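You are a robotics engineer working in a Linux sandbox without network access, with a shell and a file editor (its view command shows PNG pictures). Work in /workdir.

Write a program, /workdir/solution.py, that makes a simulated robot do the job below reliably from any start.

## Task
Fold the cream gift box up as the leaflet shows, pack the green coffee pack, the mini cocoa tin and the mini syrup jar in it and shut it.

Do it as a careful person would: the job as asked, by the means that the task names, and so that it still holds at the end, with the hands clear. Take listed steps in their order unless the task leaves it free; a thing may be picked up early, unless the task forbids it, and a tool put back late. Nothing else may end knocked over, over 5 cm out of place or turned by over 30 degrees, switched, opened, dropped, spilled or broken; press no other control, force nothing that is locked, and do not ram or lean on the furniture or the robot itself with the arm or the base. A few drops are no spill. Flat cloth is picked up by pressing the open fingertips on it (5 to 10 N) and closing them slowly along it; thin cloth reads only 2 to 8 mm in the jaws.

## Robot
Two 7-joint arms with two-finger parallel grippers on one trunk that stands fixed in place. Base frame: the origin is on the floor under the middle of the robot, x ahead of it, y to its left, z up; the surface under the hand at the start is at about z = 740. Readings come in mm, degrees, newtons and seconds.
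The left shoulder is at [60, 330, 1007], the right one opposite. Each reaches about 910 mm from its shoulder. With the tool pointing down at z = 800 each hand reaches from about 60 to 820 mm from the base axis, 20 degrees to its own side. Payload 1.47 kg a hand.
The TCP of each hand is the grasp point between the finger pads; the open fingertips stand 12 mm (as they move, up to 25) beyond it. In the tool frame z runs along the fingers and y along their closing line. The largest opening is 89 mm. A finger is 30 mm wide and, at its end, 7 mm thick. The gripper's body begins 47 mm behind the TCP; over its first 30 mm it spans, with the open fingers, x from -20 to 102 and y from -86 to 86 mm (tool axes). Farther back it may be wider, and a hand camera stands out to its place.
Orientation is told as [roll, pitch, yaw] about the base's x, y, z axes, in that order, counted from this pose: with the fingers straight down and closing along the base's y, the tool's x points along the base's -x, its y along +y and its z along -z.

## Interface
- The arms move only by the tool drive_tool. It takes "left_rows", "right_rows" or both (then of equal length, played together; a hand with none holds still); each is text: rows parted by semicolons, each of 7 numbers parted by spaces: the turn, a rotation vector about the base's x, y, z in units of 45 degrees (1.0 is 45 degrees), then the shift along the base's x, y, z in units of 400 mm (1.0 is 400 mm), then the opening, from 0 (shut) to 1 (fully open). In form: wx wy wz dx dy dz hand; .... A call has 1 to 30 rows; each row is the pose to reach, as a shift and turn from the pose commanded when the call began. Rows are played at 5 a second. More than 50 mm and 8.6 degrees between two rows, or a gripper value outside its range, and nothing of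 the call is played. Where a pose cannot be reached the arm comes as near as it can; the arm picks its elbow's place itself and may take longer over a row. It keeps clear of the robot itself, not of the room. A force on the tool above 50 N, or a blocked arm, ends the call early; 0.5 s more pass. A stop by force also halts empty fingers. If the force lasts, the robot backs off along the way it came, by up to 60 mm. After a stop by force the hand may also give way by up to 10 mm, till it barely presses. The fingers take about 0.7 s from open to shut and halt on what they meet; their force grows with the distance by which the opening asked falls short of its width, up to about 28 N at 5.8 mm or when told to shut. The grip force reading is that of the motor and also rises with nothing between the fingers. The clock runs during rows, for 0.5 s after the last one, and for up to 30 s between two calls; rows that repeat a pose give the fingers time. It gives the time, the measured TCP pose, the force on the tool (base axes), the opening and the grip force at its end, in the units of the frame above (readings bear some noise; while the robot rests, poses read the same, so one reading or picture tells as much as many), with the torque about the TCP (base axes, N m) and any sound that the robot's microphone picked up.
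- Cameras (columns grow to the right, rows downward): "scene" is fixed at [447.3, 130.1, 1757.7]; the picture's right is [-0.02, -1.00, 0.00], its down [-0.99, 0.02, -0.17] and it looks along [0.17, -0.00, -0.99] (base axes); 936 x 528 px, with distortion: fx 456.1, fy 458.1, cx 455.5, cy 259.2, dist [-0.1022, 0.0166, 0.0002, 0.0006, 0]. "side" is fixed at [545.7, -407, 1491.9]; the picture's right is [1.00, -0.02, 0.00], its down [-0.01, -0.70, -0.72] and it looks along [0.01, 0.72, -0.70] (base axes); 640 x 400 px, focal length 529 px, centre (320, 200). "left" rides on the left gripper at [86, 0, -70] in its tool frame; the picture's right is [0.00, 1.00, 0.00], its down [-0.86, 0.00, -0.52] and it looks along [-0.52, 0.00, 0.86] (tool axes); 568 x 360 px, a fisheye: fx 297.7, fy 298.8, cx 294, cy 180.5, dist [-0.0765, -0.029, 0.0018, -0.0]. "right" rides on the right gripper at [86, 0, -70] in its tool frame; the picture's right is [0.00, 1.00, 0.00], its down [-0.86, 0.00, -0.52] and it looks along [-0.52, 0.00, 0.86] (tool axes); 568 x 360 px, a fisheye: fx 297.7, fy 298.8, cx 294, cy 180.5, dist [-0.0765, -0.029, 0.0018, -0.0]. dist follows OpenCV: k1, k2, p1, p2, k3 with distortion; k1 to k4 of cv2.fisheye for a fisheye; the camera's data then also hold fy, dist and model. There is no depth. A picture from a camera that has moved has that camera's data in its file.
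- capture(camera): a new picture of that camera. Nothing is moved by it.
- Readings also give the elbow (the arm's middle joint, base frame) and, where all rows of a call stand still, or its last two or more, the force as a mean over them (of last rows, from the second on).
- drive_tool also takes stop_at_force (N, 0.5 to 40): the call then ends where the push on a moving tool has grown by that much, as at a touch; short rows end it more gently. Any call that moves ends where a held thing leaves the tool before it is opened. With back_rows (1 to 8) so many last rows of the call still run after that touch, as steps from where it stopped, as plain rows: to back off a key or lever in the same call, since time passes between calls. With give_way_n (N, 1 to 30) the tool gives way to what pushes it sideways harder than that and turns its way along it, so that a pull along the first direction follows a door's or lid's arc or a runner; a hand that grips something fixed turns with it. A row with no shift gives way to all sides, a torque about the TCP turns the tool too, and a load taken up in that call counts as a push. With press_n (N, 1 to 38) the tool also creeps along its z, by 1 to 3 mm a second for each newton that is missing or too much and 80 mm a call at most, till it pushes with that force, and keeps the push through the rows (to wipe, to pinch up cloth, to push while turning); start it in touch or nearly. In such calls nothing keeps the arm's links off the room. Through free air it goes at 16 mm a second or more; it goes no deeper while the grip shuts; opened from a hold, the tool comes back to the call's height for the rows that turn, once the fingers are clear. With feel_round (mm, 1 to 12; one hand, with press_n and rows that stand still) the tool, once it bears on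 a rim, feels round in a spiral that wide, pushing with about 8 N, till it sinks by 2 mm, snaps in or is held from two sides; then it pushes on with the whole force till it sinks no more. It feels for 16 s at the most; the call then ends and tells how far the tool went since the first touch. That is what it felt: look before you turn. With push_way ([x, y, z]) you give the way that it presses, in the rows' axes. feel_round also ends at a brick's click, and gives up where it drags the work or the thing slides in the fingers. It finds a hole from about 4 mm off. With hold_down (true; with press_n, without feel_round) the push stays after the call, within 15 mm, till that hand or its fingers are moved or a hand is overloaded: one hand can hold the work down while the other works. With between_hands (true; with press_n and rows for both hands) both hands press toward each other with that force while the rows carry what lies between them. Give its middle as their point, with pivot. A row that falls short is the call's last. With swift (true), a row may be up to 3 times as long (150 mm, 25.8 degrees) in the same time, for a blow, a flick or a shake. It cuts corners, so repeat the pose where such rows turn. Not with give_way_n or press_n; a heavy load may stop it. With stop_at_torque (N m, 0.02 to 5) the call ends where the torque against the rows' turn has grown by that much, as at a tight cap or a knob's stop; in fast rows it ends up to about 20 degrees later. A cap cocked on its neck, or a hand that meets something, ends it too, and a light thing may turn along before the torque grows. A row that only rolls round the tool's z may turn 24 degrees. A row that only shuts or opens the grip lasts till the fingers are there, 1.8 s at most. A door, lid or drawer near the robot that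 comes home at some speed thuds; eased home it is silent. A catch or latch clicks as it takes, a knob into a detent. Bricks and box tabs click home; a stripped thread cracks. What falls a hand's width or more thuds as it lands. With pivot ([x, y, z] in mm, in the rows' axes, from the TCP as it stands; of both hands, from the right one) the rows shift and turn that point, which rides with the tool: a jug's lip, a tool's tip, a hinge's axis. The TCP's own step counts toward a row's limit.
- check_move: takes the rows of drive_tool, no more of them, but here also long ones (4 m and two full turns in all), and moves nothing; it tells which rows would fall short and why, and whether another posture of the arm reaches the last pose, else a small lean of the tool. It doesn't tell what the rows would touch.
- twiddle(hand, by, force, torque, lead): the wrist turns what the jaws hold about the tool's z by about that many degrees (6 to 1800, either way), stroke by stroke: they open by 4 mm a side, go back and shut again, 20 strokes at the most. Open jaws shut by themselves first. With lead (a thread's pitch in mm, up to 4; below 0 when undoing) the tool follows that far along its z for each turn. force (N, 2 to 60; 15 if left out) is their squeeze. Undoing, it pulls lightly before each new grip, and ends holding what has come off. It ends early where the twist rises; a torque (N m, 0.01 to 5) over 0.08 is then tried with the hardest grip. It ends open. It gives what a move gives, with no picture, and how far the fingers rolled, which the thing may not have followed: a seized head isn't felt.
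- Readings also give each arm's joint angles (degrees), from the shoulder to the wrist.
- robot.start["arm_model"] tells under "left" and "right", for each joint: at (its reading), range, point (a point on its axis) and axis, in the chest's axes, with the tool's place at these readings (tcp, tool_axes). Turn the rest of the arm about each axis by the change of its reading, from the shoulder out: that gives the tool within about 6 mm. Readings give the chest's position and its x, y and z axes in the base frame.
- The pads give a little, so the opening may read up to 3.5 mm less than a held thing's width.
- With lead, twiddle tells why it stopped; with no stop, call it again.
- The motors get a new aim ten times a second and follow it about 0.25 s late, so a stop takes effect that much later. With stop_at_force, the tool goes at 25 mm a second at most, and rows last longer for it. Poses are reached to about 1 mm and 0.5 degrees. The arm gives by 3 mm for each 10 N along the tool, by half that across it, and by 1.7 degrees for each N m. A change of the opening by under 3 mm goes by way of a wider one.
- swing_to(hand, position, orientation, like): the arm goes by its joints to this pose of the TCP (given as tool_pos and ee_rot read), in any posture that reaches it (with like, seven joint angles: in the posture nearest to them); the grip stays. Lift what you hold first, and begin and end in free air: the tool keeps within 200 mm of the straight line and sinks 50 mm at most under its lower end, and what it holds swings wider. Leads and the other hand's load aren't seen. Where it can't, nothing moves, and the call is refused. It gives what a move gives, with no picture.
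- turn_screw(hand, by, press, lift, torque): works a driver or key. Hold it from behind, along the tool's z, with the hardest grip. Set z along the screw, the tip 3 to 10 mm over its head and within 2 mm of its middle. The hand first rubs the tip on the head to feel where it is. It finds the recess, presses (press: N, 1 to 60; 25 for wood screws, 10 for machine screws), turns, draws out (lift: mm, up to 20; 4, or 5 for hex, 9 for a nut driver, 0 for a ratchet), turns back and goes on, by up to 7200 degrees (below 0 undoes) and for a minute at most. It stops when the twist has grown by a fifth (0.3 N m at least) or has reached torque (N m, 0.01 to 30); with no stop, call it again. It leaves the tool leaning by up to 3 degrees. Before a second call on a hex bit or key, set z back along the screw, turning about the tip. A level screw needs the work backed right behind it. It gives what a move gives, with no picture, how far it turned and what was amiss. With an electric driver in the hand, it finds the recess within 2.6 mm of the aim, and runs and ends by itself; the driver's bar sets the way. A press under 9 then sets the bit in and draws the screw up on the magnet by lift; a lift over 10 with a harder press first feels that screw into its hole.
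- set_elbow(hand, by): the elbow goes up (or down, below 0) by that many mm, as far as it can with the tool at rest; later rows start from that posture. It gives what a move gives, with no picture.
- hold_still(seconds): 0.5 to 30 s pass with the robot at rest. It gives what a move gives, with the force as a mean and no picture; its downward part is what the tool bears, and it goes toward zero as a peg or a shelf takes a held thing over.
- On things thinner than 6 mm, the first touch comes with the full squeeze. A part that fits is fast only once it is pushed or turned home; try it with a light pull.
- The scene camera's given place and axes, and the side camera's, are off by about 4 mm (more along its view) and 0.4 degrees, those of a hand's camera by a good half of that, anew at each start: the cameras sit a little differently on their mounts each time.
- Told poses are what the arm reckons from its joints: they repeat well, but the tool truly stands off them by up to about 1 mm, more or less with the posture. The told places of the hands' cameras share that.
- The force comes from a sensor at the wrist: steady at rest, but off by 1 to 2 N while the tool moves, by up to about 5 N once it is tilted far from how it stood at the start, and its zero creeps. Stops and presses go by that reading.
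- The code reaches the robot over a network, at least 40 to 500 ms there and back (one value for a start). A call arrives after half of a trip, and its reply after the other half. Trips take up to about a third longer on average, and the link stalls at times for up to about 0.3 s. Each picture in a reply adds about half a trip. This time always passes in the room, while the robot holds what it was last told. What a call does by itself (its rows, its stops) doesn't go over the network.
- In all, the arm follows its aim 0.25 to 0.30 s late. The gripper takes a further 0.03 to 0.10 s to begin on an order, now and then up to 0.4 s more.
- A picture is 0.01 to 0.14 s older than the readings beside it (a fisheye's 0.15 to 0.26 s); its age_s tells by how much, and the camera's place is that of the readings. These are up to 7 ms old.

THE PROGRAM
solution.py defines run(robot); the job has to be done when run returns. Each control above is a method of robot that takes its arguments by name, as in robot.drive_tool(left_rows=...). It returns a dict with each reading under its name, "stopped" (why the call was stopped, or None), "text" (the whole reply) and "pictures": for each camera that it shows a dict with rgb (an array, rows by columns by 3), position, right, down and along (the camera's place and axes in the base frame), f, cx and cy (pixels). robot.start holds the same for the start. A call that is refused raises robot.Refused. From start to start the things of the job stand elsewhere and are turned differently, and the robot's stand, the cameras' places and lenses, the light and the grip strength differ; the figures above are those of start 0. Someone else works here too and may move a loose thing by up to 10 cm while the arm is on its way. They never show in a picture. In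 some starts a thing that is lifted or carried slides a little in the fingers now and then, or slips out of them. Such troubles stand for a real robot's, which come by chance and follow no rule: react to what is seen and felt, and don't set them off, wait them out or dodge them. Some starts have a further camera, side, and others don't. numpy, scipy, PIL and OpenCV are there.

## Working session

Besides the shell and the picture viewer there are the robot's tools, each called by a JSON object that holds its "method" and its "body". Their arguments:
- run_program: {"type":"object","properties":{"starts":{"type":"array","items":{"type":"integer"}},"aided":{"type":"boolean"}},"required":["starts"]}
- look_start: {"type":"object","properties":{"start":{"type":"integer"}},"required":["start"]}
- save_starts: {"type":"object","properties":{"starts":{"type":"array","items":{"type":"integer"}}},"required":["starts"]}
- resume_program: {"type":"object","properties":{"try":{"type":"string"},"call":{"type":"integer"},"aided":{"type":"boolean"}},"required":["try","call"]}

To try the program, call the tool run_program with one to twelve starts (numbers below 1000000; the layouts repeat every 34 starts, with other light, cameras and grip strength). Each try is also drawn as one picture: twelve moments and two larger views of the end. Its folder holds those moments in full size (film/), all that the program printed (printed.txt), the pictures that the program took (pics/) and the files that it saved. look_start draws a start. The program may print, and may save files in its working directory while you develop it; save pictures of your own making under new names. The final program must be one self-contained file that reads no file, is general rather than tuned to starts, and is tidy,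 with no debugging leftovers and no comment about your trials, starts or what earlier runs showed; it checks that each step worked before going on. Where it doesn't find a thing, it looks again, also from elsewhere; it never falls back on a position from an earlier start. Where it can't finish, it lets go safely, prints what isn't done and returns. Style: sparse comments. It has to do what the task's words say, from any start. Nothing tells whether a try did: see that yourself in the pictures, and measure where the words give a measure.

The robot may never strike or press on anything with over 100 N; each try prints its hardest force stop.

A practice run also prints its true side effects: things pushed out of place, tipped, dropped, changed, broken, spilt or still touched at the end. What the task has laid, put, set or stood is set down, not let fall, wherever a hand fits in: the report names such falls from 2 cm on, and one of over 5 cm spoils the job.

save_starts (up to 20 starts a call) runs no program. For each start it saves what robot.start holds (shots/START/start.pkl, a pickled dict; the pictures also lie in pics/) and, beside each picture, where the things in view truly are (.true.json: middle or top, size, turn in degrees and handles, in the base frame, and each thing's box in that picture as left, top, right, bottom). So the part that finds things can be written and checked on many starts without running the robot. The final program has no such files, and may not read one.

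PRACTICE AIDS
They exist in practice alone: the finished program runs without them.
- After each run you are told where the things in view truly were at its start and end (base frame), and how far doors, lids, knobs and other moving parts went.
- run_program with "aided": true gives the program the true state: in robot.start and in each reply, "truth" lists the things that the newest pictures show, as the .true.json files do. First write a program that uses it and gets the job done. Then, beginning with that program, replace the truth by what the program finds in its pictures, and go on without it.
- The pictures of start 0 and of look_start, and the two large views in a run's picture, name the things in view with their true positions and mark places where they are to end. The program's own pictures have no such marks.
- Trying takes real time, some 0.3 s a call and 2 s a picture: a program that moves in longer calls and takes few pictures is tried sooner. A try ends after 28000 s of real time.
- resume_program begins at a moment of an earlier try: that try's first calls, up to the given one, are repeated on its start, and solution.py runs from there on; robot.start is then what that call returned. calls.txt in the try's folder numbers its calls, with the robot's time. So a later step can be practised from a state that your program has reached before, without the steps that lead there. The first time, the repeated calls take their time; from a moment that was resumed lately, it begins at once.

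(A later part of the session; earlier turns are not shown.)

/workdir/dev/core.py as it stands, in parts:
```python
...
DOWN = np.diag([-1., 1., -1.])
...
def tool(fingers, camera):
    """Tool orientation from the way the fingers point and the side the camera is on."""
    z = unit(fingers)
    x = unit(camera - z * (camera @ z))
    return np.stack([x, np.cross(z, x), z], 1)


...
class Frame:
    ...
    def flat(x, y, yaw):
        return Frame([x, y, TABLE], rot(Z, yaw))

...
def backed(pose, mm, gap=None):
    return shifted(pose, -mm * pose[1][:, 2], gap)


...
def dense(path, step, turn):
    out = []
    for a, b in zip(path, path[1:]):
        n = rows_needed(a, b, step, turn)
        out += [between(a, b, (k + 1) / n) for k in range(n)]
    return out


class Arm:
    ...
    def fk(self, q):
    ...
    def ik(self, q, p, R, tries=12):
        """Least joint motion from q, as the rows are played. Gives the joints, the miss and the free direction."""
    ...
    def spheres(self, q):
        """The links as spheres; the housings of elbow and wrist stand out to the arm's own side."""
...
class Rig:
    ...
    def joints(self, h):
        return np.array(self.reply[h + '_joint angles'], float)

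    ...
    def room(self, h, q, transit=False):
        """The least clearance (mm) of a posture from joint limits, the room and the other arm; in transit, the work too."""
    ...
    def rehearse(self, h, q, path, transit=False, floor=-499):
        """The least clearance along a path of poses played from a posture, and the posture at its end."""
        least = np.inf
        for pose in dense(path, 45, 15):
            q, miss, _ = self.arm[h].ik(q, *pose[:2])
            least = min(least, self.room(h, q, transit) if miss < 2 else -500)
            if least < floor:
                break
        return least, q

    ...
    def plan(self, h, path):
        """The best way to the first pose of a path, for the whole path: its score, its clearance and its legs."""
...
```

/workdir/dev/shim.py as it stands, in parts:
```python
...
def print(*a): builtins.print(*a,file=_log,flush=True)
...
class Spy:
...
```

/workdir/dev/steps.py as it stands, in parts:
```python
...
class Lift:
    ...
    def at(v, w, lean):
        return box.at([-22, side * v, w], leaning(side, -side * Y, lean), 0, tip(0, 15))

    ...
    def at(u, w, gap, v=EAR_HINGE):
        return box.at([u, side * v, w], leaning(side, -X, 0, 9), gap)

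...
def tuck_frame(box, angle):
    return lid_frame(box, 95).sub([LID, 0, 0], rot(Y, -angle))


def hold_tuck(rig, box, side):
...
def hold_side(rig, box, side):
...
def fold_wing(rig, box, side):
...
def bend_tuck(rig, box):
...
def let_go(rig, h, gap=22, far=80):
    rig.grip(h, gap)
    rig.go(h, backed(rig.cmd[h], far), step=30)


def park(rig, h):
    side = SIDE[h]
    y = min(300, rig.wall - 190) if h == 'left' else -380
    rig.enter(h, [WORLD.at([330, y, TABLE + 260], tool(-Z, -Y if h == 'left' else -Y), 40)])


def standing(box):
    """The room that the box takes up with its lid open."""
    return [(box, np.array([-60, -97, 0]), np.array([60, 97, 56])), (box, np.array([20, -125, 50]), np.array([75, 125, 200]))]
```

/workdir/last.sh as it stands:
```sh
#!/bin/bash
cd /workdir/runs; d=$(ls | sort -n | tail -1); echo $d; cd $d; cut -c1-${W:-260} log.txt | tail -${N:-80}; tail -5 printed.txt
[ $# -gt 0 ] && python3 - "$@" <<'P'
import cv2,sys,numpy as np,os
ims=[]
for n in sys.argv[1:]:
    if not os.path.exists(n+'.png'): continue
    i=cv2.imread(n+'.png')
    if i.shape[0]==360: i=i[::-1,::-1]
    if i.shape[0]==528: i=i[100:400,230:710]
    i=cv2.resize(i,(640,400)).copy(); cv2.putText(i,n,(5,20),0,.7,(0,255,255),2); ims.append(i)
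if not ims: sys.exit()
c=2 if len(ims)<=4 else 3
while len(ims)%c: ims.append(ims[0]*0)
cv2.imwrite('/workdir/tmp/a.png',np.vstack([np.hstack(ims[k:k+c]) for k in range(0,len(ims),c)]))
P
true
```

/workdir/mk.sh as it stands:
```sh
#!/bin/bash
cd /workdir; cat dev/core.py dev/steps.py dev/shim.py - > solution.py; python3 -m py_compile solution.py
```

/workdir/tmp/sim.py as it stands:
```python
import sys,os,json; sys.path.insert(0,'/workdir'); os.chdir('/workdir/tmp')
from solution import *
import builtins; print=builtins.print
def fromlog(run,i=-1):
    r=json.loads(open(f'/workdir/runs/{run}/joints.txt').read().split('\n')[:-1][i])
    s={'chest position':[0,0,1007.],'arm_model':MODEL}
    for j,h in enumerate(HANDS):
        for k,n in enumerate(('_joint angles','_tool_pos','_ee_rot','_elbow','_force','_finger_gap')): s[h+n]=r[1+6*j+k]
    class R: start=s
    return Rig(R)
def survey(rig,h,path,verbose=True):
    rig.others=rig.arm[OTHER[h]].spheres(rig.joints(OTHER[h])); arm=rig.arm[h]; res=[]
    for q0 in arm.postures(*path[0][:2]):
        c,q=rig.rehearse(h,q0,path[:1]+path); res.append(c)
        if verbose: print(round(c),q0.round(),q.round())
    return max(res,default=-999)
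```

{"method": "resume_program", "body": {"try": "036_start0", "call": 283, "aided": true}}

```text
start 0: the program crashed; ended at 427 s after 16 calls; force stops 0; side effects: none; picture: runs/039_start0/film.png
truly, at the start (base frame, mm): cream gift box middle [500.0, 100.0, 741.0], turned -89.0 degrees; green coffee pack middle [675.0, 408.0, 756.0], turned -120.0 degrees; cream gift box inside top [504.0, 100.0, 743.0], turned -89.0 degrees; mini cocoa tin middle [722.0, 264.0, 758.0], turned 23.0 degrees; mini syrup jar middle [490.0, 388.0, 760.0], turned 74.0 degrees; cream gift box right front ear middle [428.0, -14.0, 741.0], turned to -0.0 degrees (shut 90.0, open 0.0); cream gift box right outer wall middle [503.0, -19.0, 741.0], turned to -0.0 degrees (shut 90.0, open 0.0); cream gift box front wall middle [424.0, 98.0, 741.0], turned to 0.0 degrees (shut 90.0, open 0.0); cream gift box right wall top middle [504.0, -48.0, 741.0], turned to -0.0 degrees (shut 90.0, open 0.0); cream gift box right inner wall middle [505.0, -76.0, 741.0], turned to 0.0 degrees (shut 90.0, open 0.0); cream gift box right back ear middle [579.0, -10.0, 741.0], turned to 0.0 degrees (shut 90.0, open 0.0); cream gift box back wall middle [577.0, 102.0, 741.0], turned to -0.0 degrees (shut 90.0, open 0.0); cream gift box left front ear middle [422.0, 210.0, 741.0], turned to -0.0 degrees (shut 90.0, open 0.0); cream gift box left outer wall middle [497.0, 219.0, 741.0], turned to -0.0 degrees (shut 90.0, open 0.0); cream gift box right lid wing middle [656.0, 3.0, 741.0], turned to 0.0 degrees (shut 90.0, open 0.0); cream gift box lid middle [653.0, 104.0, 741.0], turned to -0.0 degrees (shut 90.0, open 0.0)
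truly, at the end (base frame, mm): cream gift box middle [465.0, -17.0, 741.0], turned -90.0 degrees; green coffee pack middle [468.0, 35.0, 759.0], turned 92.0 degrees; cream gift box inside top [469.0, -17.0, 743.0], turned -90.0 degrees; mini cocoa tin middle [486.0, -25.0, 761.0], turned -22.0 degrees; mini syrup jar middle [452.0, -65.0, 763.0], turned -61.0 degrees; cream gift box right lid wing middle [525.0, -117.0, 843.0], turned to -1.3 degrees (shut 90.0, open 0.0); cream gift box tuck flap middle [510.0, -17.0, 905.0], turned to 55.9 degrees (shut 90.0, open 0.0); cream gift box left lid wing middle [524.0, 83.0, 843.0], turned to 0.7 degrees (shut 90.0, open 0.0); cream gift box left wall top middle [465.0, 73.0, 793.0], turned to 88.0 degrees (shut 90.0, open 0.0); cream gift box right wall top middle [465.0, -108.0, 793.0], turned to 87.7 degrees (shut 90.0, open 0.0); cream gift box lid middle [524.0, -17.0, 842.0], turned to 1.4 degrees (shut 90.0, open 0.0); cream gift box left front ear middle [433.0, 73.0, 768.0], turned to 89.3 degrees (shut 90.0, open 0.0); cream gift box left inner wall middle [465.0, 69.0, 768.0], turned to 91.2 degrees (shut 90.0, open 0.0); cream gift box left outer wall middle [465.0, 76.0, 767.0], turned to 89.4 degrees (shut 90.0, open 0.0); cream gift box right back ear middle [497.0, -107.0, 768.0], turned to 89.4 degrees (shut 90.0, open 0.0); cream gift box right outer wall middle [465.0, -111.0, 767.0], turned to 89.4 degrees (shut 90.0, open 0.0)
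truly, parts that move: cream gift box right front ear turns from 90 (shut) to 0 (open) degrees: -0 at the start, -0 to 89.4 on the way, 89.4 at the end; cream gift box right outer wall turns from 90 (shut) to 0 (open) degrees: -0 at the start, -0 to 89.4 on the way, 89.4 at the end; cream gift box front wall turns from 90 (shut) to 0 (open) degrees: 0 at the start, 0 to 83.5 on the way, 83.5 at the end; cream gift box right wall top turns from 90 (shut) to 0 (open) degrees: -0 at the start, -0 to 87.7 on the way, 87.7 at the end; cream gift box right inner wall turns from 90 (shut) to 0 (open) degrees: 0 at the start, 0 to 91.5 on the way, 91.5 at the end; cream gift box right back ear turns from 90 (shut) to 0 (open) degrees: 0 at the start, 0 to 89.4 on the way, 89.4 at the end; cream gift box back wall turns from 90 (shut) to 0 (open) degrees: -0 at the start, -0 to 85.3 on the way, 84.7 at the end; cream gift box left front ear turns from 90 (shut) to 0 (open) degrees: -0 at the start, -0 to 89.4 on the way, 89.3 at the end
Traceback (most recent call last):
  File "solution.py", line 771, in run
    hold_tuck(rig,B,1); fold_wing(rig,B,-1); let_go(rig,'left',24,60)
    ~~~~~~~~~^^^^^^^^^
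  File "solution.py", line 655, in hold_tuck
    rig.enter(h, [backed(astride, 60), astride])
    ~~~~~~~~~^^^^^^^^^^^^^^^^^^^^^^^^^^^^^^^^^^^
  File "solution.py", line 372, in enter
    self.go(h, *out)
    ~~~~~~~^^^^^^^^^
  File "solution.py", line 259, in go
    return self.play({h: path}, **options)
           ~~~~~~~~~^^^^^^^^^^^^^^^^^^^^^^
  File "solution.py", line 244, in play
    raise Trouble('a move was stopped: ' + (stopped or 'the hand fell short'))
<run_path>.Trouble: a move was stopped: stopped in row 4 (left hand): the arm was blocked (forearm on something outside); the commanded pose is now the measured one
```

```bash
cd /workdir; ./last.sh rightw9 rightw10 leftw9 leftw10 | sed -E 's/ [LR](fe|be|o|t|i)[=~][0-9]+//g'
```

```text
039_start0
   enter left 0 32
held 9.6
held c4 t406 F[-2.2  2.2  7.7] gap9.6 F=84 B=85 box[464, -17, 741] 0 t0
   enter right 0 48
   swing right [-40.  21.  29. 119.  74.  91.  48.] [-39.  21.  28. 119.  74.  92.  48.] 410.2
3.2
tuck c10 t418 F[-1.8 -0.5  1.1] gap2.9 F=84 B~85 lid=2 tuck=112 Rw=-7 box[465, -17, 741] 0 t0
tuck rest c13 t423 F[-0.7 -0.2  1. ] gap29.9 F=84 B=85 tuck~56 box[465, -17, 741] 0 t0
   enter left 0 33
   ! call 16 stopped in row 4 (left hand): the arm was blocked (forearm on something outside); the comm {'the left forearm leant on something, up to 22 N': ''}
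    return self.play({h: path}, **options)
           ~~~~~~~~~^^^^^^^^^^^^^^^^^^^^^^
  File "solution.py", line 244, in play
    raise Trouble('a move was stopped: ' + (stopped or 'the hand fell short'))
<run_path>.Trouble: a move was stopped: stopped in row 4 (left hand): the arm was blocked (forearm on something outside); the commanded pose is now the measured one
```

View /workdir/tmp/a.png

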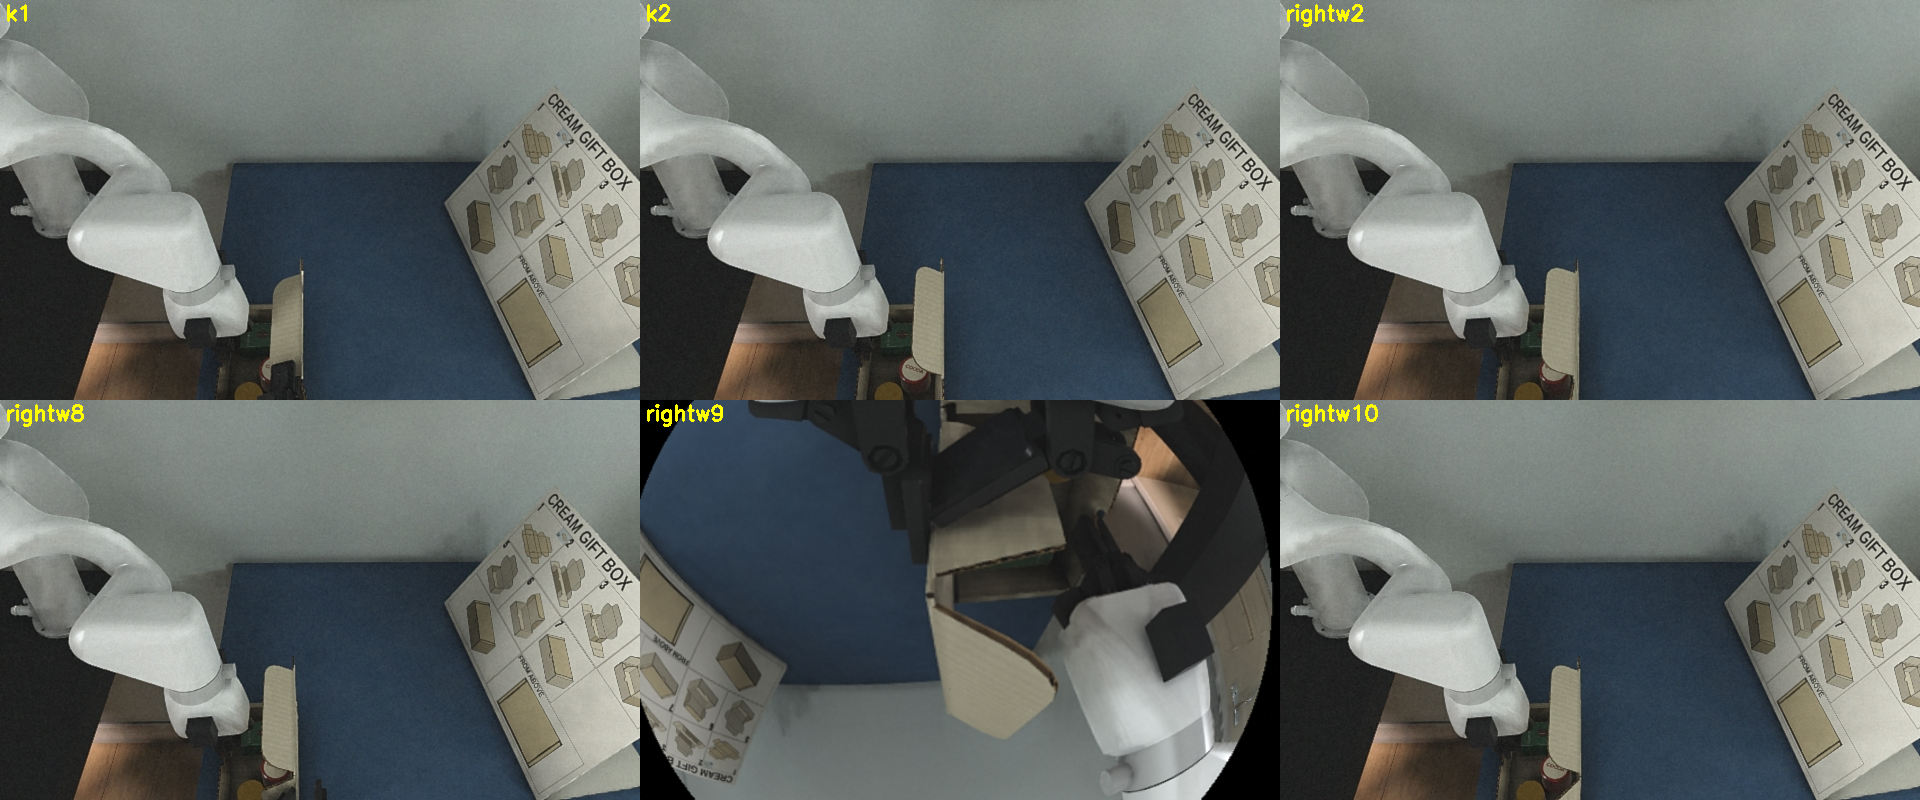

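```bash
cd /workdir; sed -i 's/^\[ \$# -gt 0 \] \&\& python3/rm -f \/workdir\/tmp\/a.png; [ $# -gt 0 ] \&\& python3/' last.sh; cut -c1-130 runs/039_start0/joints.txt | sed -n '1,5p;14,17p'; cat > tmp/t.py <<'E'
from sim import *
rig=fromlog('039_start0',-2); rig.wall=499; rig.leaflet=800; h='left'
B=Frame.flat(463,-15,0); rig.solids=standing(B)
astride = tuck_frame(B, 58).at([9, -40, 0], tool(-X, Y), 32)
sc,least,(out,sw,back)=rig.plan(h,[backed(astride,60),astride]); print(least,sw and sw[1])
q=rig.joints(h); a=rig.arm[h]
for p in dense([rig.cmd[h]]+out,45,8):
    q,m,_=a.ik(q,*p[:2]); print(p[0],q,round(rig.room(h,q)))
rig=fromlog('039_start0',-1); c=a.spheres(rig.joints(h)); print(c[:,1]+a.RADII)
E
cd tmp; python3 t.py
```

```text
[0, [-74.3, -19.3, 123.5, 121.9, 5.6, 37.3, -131.9], [415.6, -62.0, 881.8], [0.0, -16.0, 0.2], [69.0, 198.8, 1274.1], [0.5, 0.0, -
[1, [-64.5, -1.5, 101.1, 142.4, -19.1, 25.6, -126.7], [430.2, 75.2, 849.4], [0.1, -16.1, 0.1], [98.9, 291.9, 1299.9], [0.5, 0.0, -
[2, [-87.5, -16.7, 126.0, 141.6, 10.3, 16.6, -148.3], [444.7, 75.7, 801.8], [0.2, -15.9, 0.2], [98.0, 214.1, 1279.1], [0.5, 0.2, -
[3, [-87.5, -16.7, 126.0, 141.6, 10.3, 16.5, -148.3], [444.6, 75.6, 801.8], [0.1, -15.9, 0.2], [97.8, 214.9, 1279.1], [0.6, 0.7, -
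[4, [-87.7, -16.8, 126.2, 141.5, 10.4, 16.5, -148.4], [444.9, 75.3, 801.7], [0.1, -15.9, 0.2], [97.9, 214.1, 1279.2], [-2.2, 2.2, 
[13, [-88.1, -16.9, 126.6, 141.5, 10.7, 16.1, -148.5], [446.2, 74.5, 801.5], [-0.1, -16.2, 0.3], [97.9, 213.2, 1277.8], [0.9, 1.2,
[14, [-88.0, -16.9, 126.5, 141.5, 10.7, 16.1, -148.5], [446.1, 74.5, 801.5], [-0.1, -16.2, 0.3], [98.0, 213.9, 1277.9], [0.5, 0.0,
[15, [-61.0, -5.1, 98.2, 142.9, -11.8, 24.1, -131.9], [430.0, 74.5, 846.1], [0.1, -16.1, 0.0], [89.0, 274.9, 1298.0], [0.3, -0.3, 
[16, [-73.9, 20.1, 115.0, 136.1, -41.6, 46.9, -112.1], [432.2, 74.0, 923.1], [0.2, -16.8, -0.2], [128.0, 394.0, 1290.1], [0.9, 0.1
32.865923586271265 [ 138.8   -6.7  -79.7  124.7  -74.6   51.1 -164. ]
[430.   74.5 887.1] [ -29.8  -12.4   67.6  141.     2.6   31.1 -143.5] 95
[430.   74.5 928. ] [ -22.7  -18.1   59.3  137.9    9.4   38.8 -149.5] 76
[430.   74.5 969. ] [ -19.8  -22.    54.6  133.8   11.9   46.4 -152.5] 68
[ 430.    74.5 1010. ] [ -18.6  -24.5   51.1  128.9   12.8   53.6 -154.2] 62
[422.2 430.5 451.5 497.2 463.  379.  305.4 251.3 211.8 200.2 127.7 123.8 123.8 102.1 137.9  57.9  97.9]
```

```bash
cd /workdir; cat > tmp/t.py <<'E'
from sim import *
h='left'
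for i in (1,14,15):
    pass
L=[json.loads(l) for l in open('/workdir/runs/039_start0/joints.txt')]
a=fromlog('039_start0').arm[h]
def P(r): return (np.array(r[2]),Rotation.from_euler('xyz',r[3],degrees=True).as_matrix()@DOWN,0)
for i,j in((1,2),(14,15),(15,16)):
    A=[r for r in L if r[0]==i][0]; Bq=[r for r in L if r[0]==j][0]
    print(A[1],'->',Bq[1])
    for step in (45,15,4):
        q=np.array(A[1])
        for p in dense([P(A),P(Bq)],step,8): q=a.ik(q,*p[:2])[0]
        print('  ',step,q)
E
cd tmp; python3 t.py
```

```text
[-64.5, -1.5, 101.1, 142.4, -19.1, 25.6, -126.7] -> [-87.5, -16.7, 126.0, 141.6, 10.3, 16.6, -148.3]
   45 [ -86.6  -17.1  125.2  141.6   11.6   16.7 -149.3]
   15 [ -86.4  -17.2  125.   141.5   11.9   16.7 -149.5]
   4 [ -88.   -16.5  126.4  141.6    9.5   16.6 -147.7]
[-88.0, -16.9, 126.5, 141.5, 10.7, 16.1, -148.5] -> [-61.0, -5.1, 98.2, 142.9, -11.8, 24.1, -131.9]
   45 [ -60.9   -5.3   98.2  142.9  -11.5   24.1 -132.1]
   15 [ -61.3   -5.2   98.5  142.9  -11.6   24.1 -132. ]
   4 [ -61.4   -5.    98.6  142.9  -12.1   24.1 -131.7]
[-61.0, -5.1, 98.2, 142.9, -11.8, 24.1, -131.9] -> [-73.9, 20.1, 115.0, 136.1, -41.6, 46.9, -112.1]
   45 [ -23.4  -17.4   60.3  138.4    8.    37.  -148.5]
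   15 [ -24.5  -18.    61.4  138.4    9.3   37.2 -149.4]
   4 [ -23.2  -17.2   60.2  138.4    7.6   37.  -148.2]
```

```bash
cd /workdir; cat > tmp/t.py <<'E'
from sim import *
import glob
rig=fromlog('039_start0')
def sig(h,q):
    a=rig.arm[h]; t,R,_,_=a.fk(q); return np.linalg.svd(a.ik(q,t,R)[2],compute_uv=False)[-1]
for f in sorted(glob.glob('/workdir/runs/*/joints.txt'))[-9:]:
    L=[json.loads(l) for l in open(f)]
    print(f[14:24],'L',sorted(set(round(sig('left',np.array(r[1])),2).item() for r in L))[:8],'R',sorted(set(round(sig('right',np.array(r[7])),2).item() for r in L))[:8])
for q in ([-61.0, -5.1, 98.2, 142.9, -11.8, 24.1, -131.9],[-87.5, -16.7, 126.0, 141.6, 10.3, 16.6, -148.3],[-74.3, -19.3, 123.5, 121.9, 5.6, 37.3, -131.9],[-30,-30,60,130,10,50,0],[0,0,0,130,0,60,0],[0,50,0,30,0,60,0],[0,60,0,15,0,60,0]): print(q,sig('left',np.array(q,float)))
E
cd tmp; python3 t.py
```

```text
031_start0 L [0.28, 0.34, 0.35, 0.37, 0.38, 0.39, 0.4, 0.41] R [0.22, 0.31, 0.32, 0.33]
032_start0 L [0.24, 0.34, 0.35, 0.38, 0.39, 0.4, 0.41, 0.43] R [0.08, 0.15, 0.21, 0.25, 0.26, 0.27, 0.28, 0.29]
033_start0 L [0.39, 0.4, 0.42, 0.43, 0.44, 0.46, 0.47] R [0.23, 0.24, 0.26, 0.29, 0.3, 0.31, 0.34, 0.35]
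034_start0 L [0.18, 0.2, 0.21, 0.22, 0.27, 0.38, 0.46] R [0.14, 0.3, 0.31, 0.32]
035_start0 L [0.19, 0.2, 0.22, 0.25, 0.26, 0.3, 0.31, 0.32] R [0.14, 0.23, 0.24, 0.25, 0.26, 0.32]
036_start0 L [0.28, 0.3, 0.32, 0.34, 0.37, 0.38, 0.43] R [0.32, 0.5]
037_start0 L [0.18, 0.24, 0.26, 0.28, 0.37] R [0.5]
038_start0 L [0.36, 0.37] R [0.4, 0.41, 0.42, 0.43, 0.45, 0.46, 0.5]
039_start0 L [0.07, 0.2, 0.27, 0.28] R [0.45, 0.46, 0.5]
[-61.0, -5.1, 98.2, 142.9, -11.8, 24.1, -131.9] 0.0683152929514159
[-87.5, -16.7, 126.0, 141.6, 10.3, 16.6, -148.3] 0.20343520686303976
[-74.3, -19.3, 123.5, 121.9, 5.6, 37.3, -131.9] 0.28439792687947113
[-30, -30, 60, 130, 10, 50, 0] 0.3213750376449926
[0, 0, 0, 130, 0, 60, 0] 0.45490691857325677
[0, 50, 0, 30, 0, 60, 0] 0.04321406859810594
[0, 60, 0, 15, 0, 60, 0] 0.0504294693368201
```

```bash
cd /workdir; python3 - <<'E'
s=open('dev/core.py').read()
s=s.replace('''            least = min(least, self.room(h, q, transit) if miss < 2 else -500)
''','''            # Near a singular shoulder or wrist there is no telling which way the arm turns.
            regular = 3 * np.hypot(q[[1, 5]], (np.abs(q[[2, 4]]) - 90) / 2).min() - 30
            least = min(least, regular, self.room(h, q, transit) if miss < 2 else -500)
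''')
open('dev/core.py','w').write(s)
E
./mk.sh <<'E'
def run(robot):
    rig=Rig(Spy(robot)); rig.wall,rig.leaflet=499,800
    B=Frame.flat(463,-15,0); rig.solids=standing(B)
    hold_side(rig,B,1); bend_tuck(rig,B); let_go(rig,'left',24,50)
    B=Frame.flat(464.5,-16.5,0)
    hold_tuck(rig,B,1); fold_wing(rig,B,-1); let_go(rig,'left',24,60)
    park(rig,'left')
    hold_tuck(rig,B,-1); fold_wing(rig,B,1)
    let_go(rig,'right',24,60)
E
```

```text
(no output)
```

{"method": "resume_program", "body": {"try": "036_start0", "call": 283, "aided": true}}

```text
start 0: the program ran to its end; ended at 494 s after 72 calls; force stops 0; side effects: none; picture: runs/040_start0/film.png
truly, at the start (base frame, mm): cream gift box middle [500.0, 100.0, 741.0], turned -89.0 degrees; green coffee pack middle [675.0, 408.0, 756.0], turned -120.0 degrees; cream gift box inside top [504.0, 100.0, 743.0], turned -89.0 degrees; mini cocoa tin middle [722.0, 264.0, 758.0], turned 23.0 degrees; mini syrup jar middle [490.0, 388.0, 760.0], turned 74.0 degrees; cream gift box right front ear middle [428.0, -14.0, 741.0], turned to -0.0 degrees (shut 90.0, open 0.0); cream gift box right outer wall middle [503.0, -19.0, 741.0], turned to -0.0 degrees (shut 90.0, open 0.0); cream gift box front wall middle [424.0, 98.0, 741.0], turned to 0.0 degrees (shut 90.0, open 0.0); cream gift box right wall top middle [504.0, -48.0, 741.0], turned to -0.0 degrees (shut 90.0, open 0.0); cream gift box right inner wall middle [505.0, -76.0, 741.0], turned to 0.0 degrees (shut 90.0, open 0.0); cream gift box right back ear middle [579.0, -10.0, 741.0], turned to 0.0 degrees (shut 90.0, open 0.0); cream gift box back wall middle [577.0, 102.0, 741.0], turned to -0.0 degrees (shut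 90.0, open 0.0); cream gift box left front ear middle [422.0, 210.0, 741.0], turned to -0.0 degrees (shut 90.0, open 0.0); cream gift box left outer wall middle [497.0, 219.0, 741.0], turned to -0.0 degrees (shut 90.0, open 0.0); cream gift box right lid wing middle [656.0, 3.0, 741.0], turned to 0.0 degrees (shut 90.0, open 0.0); cream gift box lid middle [653.0, 104.0, 741.0], turned to -0.0 degrees (shut 90.0, open 0.0)
truly, at the end (base frame, mm): cream gift box middle [468.0, -15.0, 741.0], turned -90.0 degrees; green coffee pack middle [473.0, 36.0, 759.0], turned 92.0 degrees; cream gift box inside top [472.0, -15.0, 743.0], turned -90.0 degrees; mini cocoa tin middle [489.0, -25.0, 761.0], turned -22.0 degrees; mini syrup jar middle [454.0, -65.0, 763.0], turned -61.0 degrees; cream gift box tuck flap middle [515.0, -16.0, 905.0], turned to 56.4 degrees (shut 90.0, open 0.0); cream gift box left lid wing middle [511.0, 65.0, 844.0], turned to 93.4 degrees (shut 90.0, open 0.0); cream gift box left wall top middle [468.0, 75.0, 793.0], turned to 88.4 degrees (shut 90.0, open 0.0); cream gift box lid middle [529.0, -16.0, 842.0], turned to 1.3 degrees (shut 90.0, open 0.0); cream gift box left outer wall middle [468.0, 78.0, 767.0], turned to 89.4 degrees (shut 90.0, open 0.0); cream gift box left inner wall middle [468.0, 71.0, 768.0], turned to 90.8 degrees (shut 90.0, open 0.0); cream gift box left front ear middle [436.0, 75.0, 768.0], turned to 89.3 degrees (shut 90.0, open 0.0); cream gift box right lid wing middle [510.0, -96.0, 844.0], turned to 95.4 degrees (shut 90.0, open 0.0); cream gift box front wall middle [414.0, -15.0, 767.0], turned to 83.4 degrees (shut 90.0, open 0.0); cream gift box back wall middle [522.0, -16.0, 767.0], turned to 84.2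 degrees (shut 90.0, open 0.0); cream gift box right wall top middle [468.0, -106.0, 793.0], turned to 87.6 degrees (shut 90.0, open 0.0)
truly, parts that move: cream gift box right front ear turns from 90 (shut) to 0 (open) degrees: -0 at the start, -0 to 89.4 on the way, 89.3 at the end; cream gift box right outer wall turns from 90 (shut) to 0 (open) degrees: -0 at the start, -0 to 89.4 on the way, 89.4 at the end; cream gift box front wall turns from 90 (shut) to 0 (open) degrees: 0 at the start, 0 to 83.5 on the way, 83.4 at the end; cream gift box right wall top turns from 90 (shut) to 0 (open) degrees: -0 at the start, -0 to 87.7 on the way, 87.6 at the end; cream gift box right inner wall turns from 90 (shut) to 0 (open) degrees: 0 at the start, 0 to 91.6 on the way, 91.6 at the end; cream gift box right back ear turns from 90 (shut) to 0 (open) degrees: 0 at the start, 0 to 0 on the way, 0 at the end; cream gift box back wall turns from 90 (shut) to 0 (open) degrees: -0 at the start, -0 to 85.3 on the way, 84.2 at the end; cream gift box left front ear turns from 90 (shut) to 0 (open) degrees: -0 at the start, -0 to 89.5 on the way, 89.3 at the end
```

```bash
cd /workdir; ./last.sh rightw9 rightw10 leftw9 leftw10 | sed -E 's/ [LR](fe|be|o|t|i)[=~][0-9]+//g'
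```

```text
040_start0
   enter left 0 33
   swing left [  -5.  -11.   42.  139.   -4.   37. -140.] [  -4.  -11.   41.  139.   -4.   37. -140.] 405.6
held 9.6
held c6 t410 F[-3.1  2.6 12.2] gap9.6 F=84 B=85 box[464, -17, 741] 0 t0
   enter right 0 48
   swing right [-40.  21.  29. 119.  74.  91.  48.] [-38.  21.  27. 119.  74.  92.  48.] 413.5
3.2
tuck c12 t421 F[-2.4 -0.2  1.3] gap2.9 F=84 B~85 lid=2 tuck=112 Rw=-7 box[464, -17, 741] 0 t0
tuck rest c15 t426 F[-0.3 -0.7  0.8] gap29.9 F=84 B=84 tuck~56 box[464, -17, 741] 0 t0
   enter left 0 27
   swing left [  60.   -1.   -4.  125.  -69.   45. -166.] [  50.   -0.    7.  125.  -69.   46. -166.] 431.7
held 2.9
held c23 t436 F[1.1 0.2 4.3] gap2.9 F=84 B=84 lid=2 tuck=57 box[464, -17, 741] 0 t0
   enter right 0 33
wing [ 1.  -0.1  4. ] c25 t442 F[-0.5 -0.6  0.8] gap0.0 F=84 B=84 lid=2 tuck=57 box[464, -17, 741] 0 t0
wing [0.7 0.  4.1] c26 t442 F[-0.5  0.   0.9] gap0.0 F=84 B=84 lid=2 tuck=57 box[464, -17, 741] 0 t0
wing [0.  0.2 4.2] c27 t444 F[ 2.  -0.3  1.5] gap0.0 F=84 B=84 lid=2 tuck=57 Rw=18 box[464, -17, 741] 0 t0
wing [-0.2 -0.3  4.1] c28 t444 F[ 2.7 -1.2  1.2] gap0.0 F=84 B=84 lid=2 tuck=57 Rw=34 box[464, -17, 741] 0 t0
wing [ 0.1 -0.1  4.1] c29 t445 F[ 1.5 -1.4  0.8] gap0.0 F=84 B=84 lid=2 tuck=57 Rw=57 box[464, -17, 741] 0 t0
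wing [0.1 0.2 4.5] c30 t446 F[ 1.  -2.2  0.8] gap0.0 F=84 B=84 lid=2 tuck=57 Rw=79 box[464, -17, 741] 0 t0
wing [0.7 0.3 4.1] c31 t447 F[-0.1 -2.4  0.6] gap0.0 F=84 B=84 lid=2 tuck=57 Rw=101 box[464, -17, 741] 0 t0
wing [0.9 0.6 4.3] c32 t448 F[-1.  -1.9  1.7] gap0.0 F=84 B=84 tuck=58 Rw=120 box[463, -17, 741] 0 t0
wing [ 1.6 -0.2  4.2] c33 t448 F[-2.1 -1.3  1.4] gap0.0 F=84 B=84 tuck=58 Rw=141 box[463, -17, 741] 0 t0
wing [ 2.4 -0.7  3.5] c34 t449 F[-2.4 -1.2  1.5] gap0.0 F=84 B=84 tuck=58 Rw=160 box[463, -17, 741] 0 t0
wing [ 2.9 -0.5  3.6] c35 t450 F[-3.8 -2.3  2.5] gap0.0 F=84 B=84 tuck=58 Rw=172 box[464, -17, 742] 0 t0
wing [ 5.  -0.4  3.1] c36 t451 F[-6.7 -3.3  3.1] gap0.0 F=84 B=84 tuck=58 Rw=172 box[464, -16, 742] 0 t0
wing [6.5 1.1 3.3] c38 t452 F[-9.  -3.7  4. ] gap0.0 F=83 B=84 lid=3 tuck=58 Rw=172 box[467, -14, 742] 1 t1
wing rest c41 t455 F[-0.7  0.2  1.3] gap0.0 F=83 B=84 lid=4 tuck=56 Rw=95 box[467, -15, 742] 0 t0
   enter left 0 43
   swing left [ -79.  -79.   43.  137.   46.  110. -140.] [ -73.  -74.   43.  138.   43.  105. -135.] 461.9
   enter right 0 36
   swing right [ 141.  -33.  -74.  129.  -91.   72. -162.] [ 138.  -28.  -73.  129.  -88.   68. -162.] 469.4
held 2.9
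held c52 t474 F[-1.1 -1.6  6.6] gap2.9 F=83 B=84 lid=2 tuck=57 Rw=95 box[467, -15, 741] 0 t0
   enter left 0 42
wing [-1.1 -1.6  7. ] c54 t478 F[-1.7 -1.1  0.8] gap0.0 F=83 B=84 lid=2 tuck=57 Rw=95 box[467, -15, 741] 0 t0
wing [-1.1 -1.2  6.6] c55 t479 F[-0.9 -0.7  0.5] gap0.0 F=83 B=84 lid=2 tuck=57 Lw=4 Rw=95 box[467, -15, 741] 0 t0
wing [-2.1 -1.9  6.7] c56 t480 F[ 0.5  0.1 -0.5] gap0.0 F=83 B=84 lid=2 tuck=57 Lw=23 Rw=95 box[467, -15, 741] 0 t0
wing [-2.4 -1.4  7.1] c57 t481 F[0.4 0.3 0.3] gap0.0 F=83 B=84 lid=2 tuck=56 Lw=43 Rw=95 box[467, -15, 741] 0 t0
wing [-1.7 -1.8  6.6] c58 t482 F[ 0.4  0.4 -0.3] gap0.0 F=83 B=84 lid=2 tuck=57 Lw=63 Rw=95 box[467, -15, 741] 0 t0
wing [-1.1 -0.8  6.4] c59 t483 F[-0.8  0.6  0.8] gap0.0 F=83 B=84 lid=2 tuck=57 Lw=83 Rw=95 box[467, -15, 741] 0 t0
wing [-0.7 -1.   6.3] c60 t483 F[-0.9  1.1 -0.4] gap0.0 F=83 B=84 lid=2 tuck=57 Lw=103 Rw=95 box[467, -15, 741] 0 t0
wing [ 0.5 -0.9  5.4] c61 t484 F[-2.4  0.2  0.4] gap0.0 F=83 B=84 lid=2 tuck=57 Lw=121 Rw=95 box[467, -15, 741] 0 t0
wing [-0.2 -0.9  5.5] c62 t485 F[-2.   0.2  0.8] gap0.0 F=83 B=84 lid=2 tuck=57 Lw=139 Rw=95 box[467, -15, 741] 0 t0
wing [ 0.6 -0.2  5.5] c63 t486 F[-2.5 -0.5  0.5] gap0.0 F=83 B=84 lid=2 tuck=58 Lw=155 Rw=95 box[467, -15, 741] 0 t0
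wing [ 0.2 -0.7  6.1] c64 t487 F[-2.1 -0.1 -0.3] gap0.0 F=83 B=84 tuck=58 Lw=164 Rw=95 box[467, -15, 741] 0 t0
wing [ 0.8 -0.3  6. ] c65 t487 F[-4.1  0.7  1.5] gap0.0 F=83 B=84 tuck=58 Lw=172 Rw=95 box[467, -15, 742] 0 t0
wing [ 3.5 -0.4  5.2] c67 t488 F[-7.4  1.8  2.3] gap0.0 F=83 B=84 tuck=58 Lw=172 Rw=95 box[468, -16, 742] 0 t0
wing rest c70 t492 F[-1.4 -1.2  0.2] gap0.0 F=83 B=84 lid=2 tuck=57 Lw=93 Rw=95 box[468, -15, 741] 0 t0
```

```bash
cd /workdir; ls; cat mk.sh last.sh
```

```text
__pycache__
dev
last.sh
mk.sh
pics
runs
shots
solution.py
start0
tmp
#!/bin/bash
cd /workdir; cat dev/core.py dev/steps.py dev/shim.py - > solution.py; python3 -m py_compile solution.py
#!/bin/bash
cd /workdir/runs; d=$(ls | sort -n | tail -1); echo $d; cd $d; cut -c1-${W:-260} log.txt | tail -${N:-80}; tail -5 printed.txt
rm -f /workdir/tmp/a.png; [ $# -gt 0 ] && python3 - "$@" <<'P'
import cv2,sys,numpy as np,os
ims=[]
for n in sys.argv[1:]:
    if not os.path.exists(n+'.png'): continue
    i=cv2.imread(n+'.png')
    if i.shape[0]==360: i=i[::-1,::-1]
    if i.shape[0]==528: i=i[100:400,230:710]
    i=cv2.resize(i,(640,400)).copy(); cv2.putText(i,n,(5,20),0,.7,(0,255,255),2); ims.append(i)
if not ims: sys.exit()
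c=2 if len(ims)<=4 else 3
while len(ims)%c: ims.append(ims[0]*0)
cv2.imwrite('/workdir/tmp/a.png',np.vstack([np.hstack(ims[k:k+c]) for k in range(0,len(ims),c)]))
P
true
```

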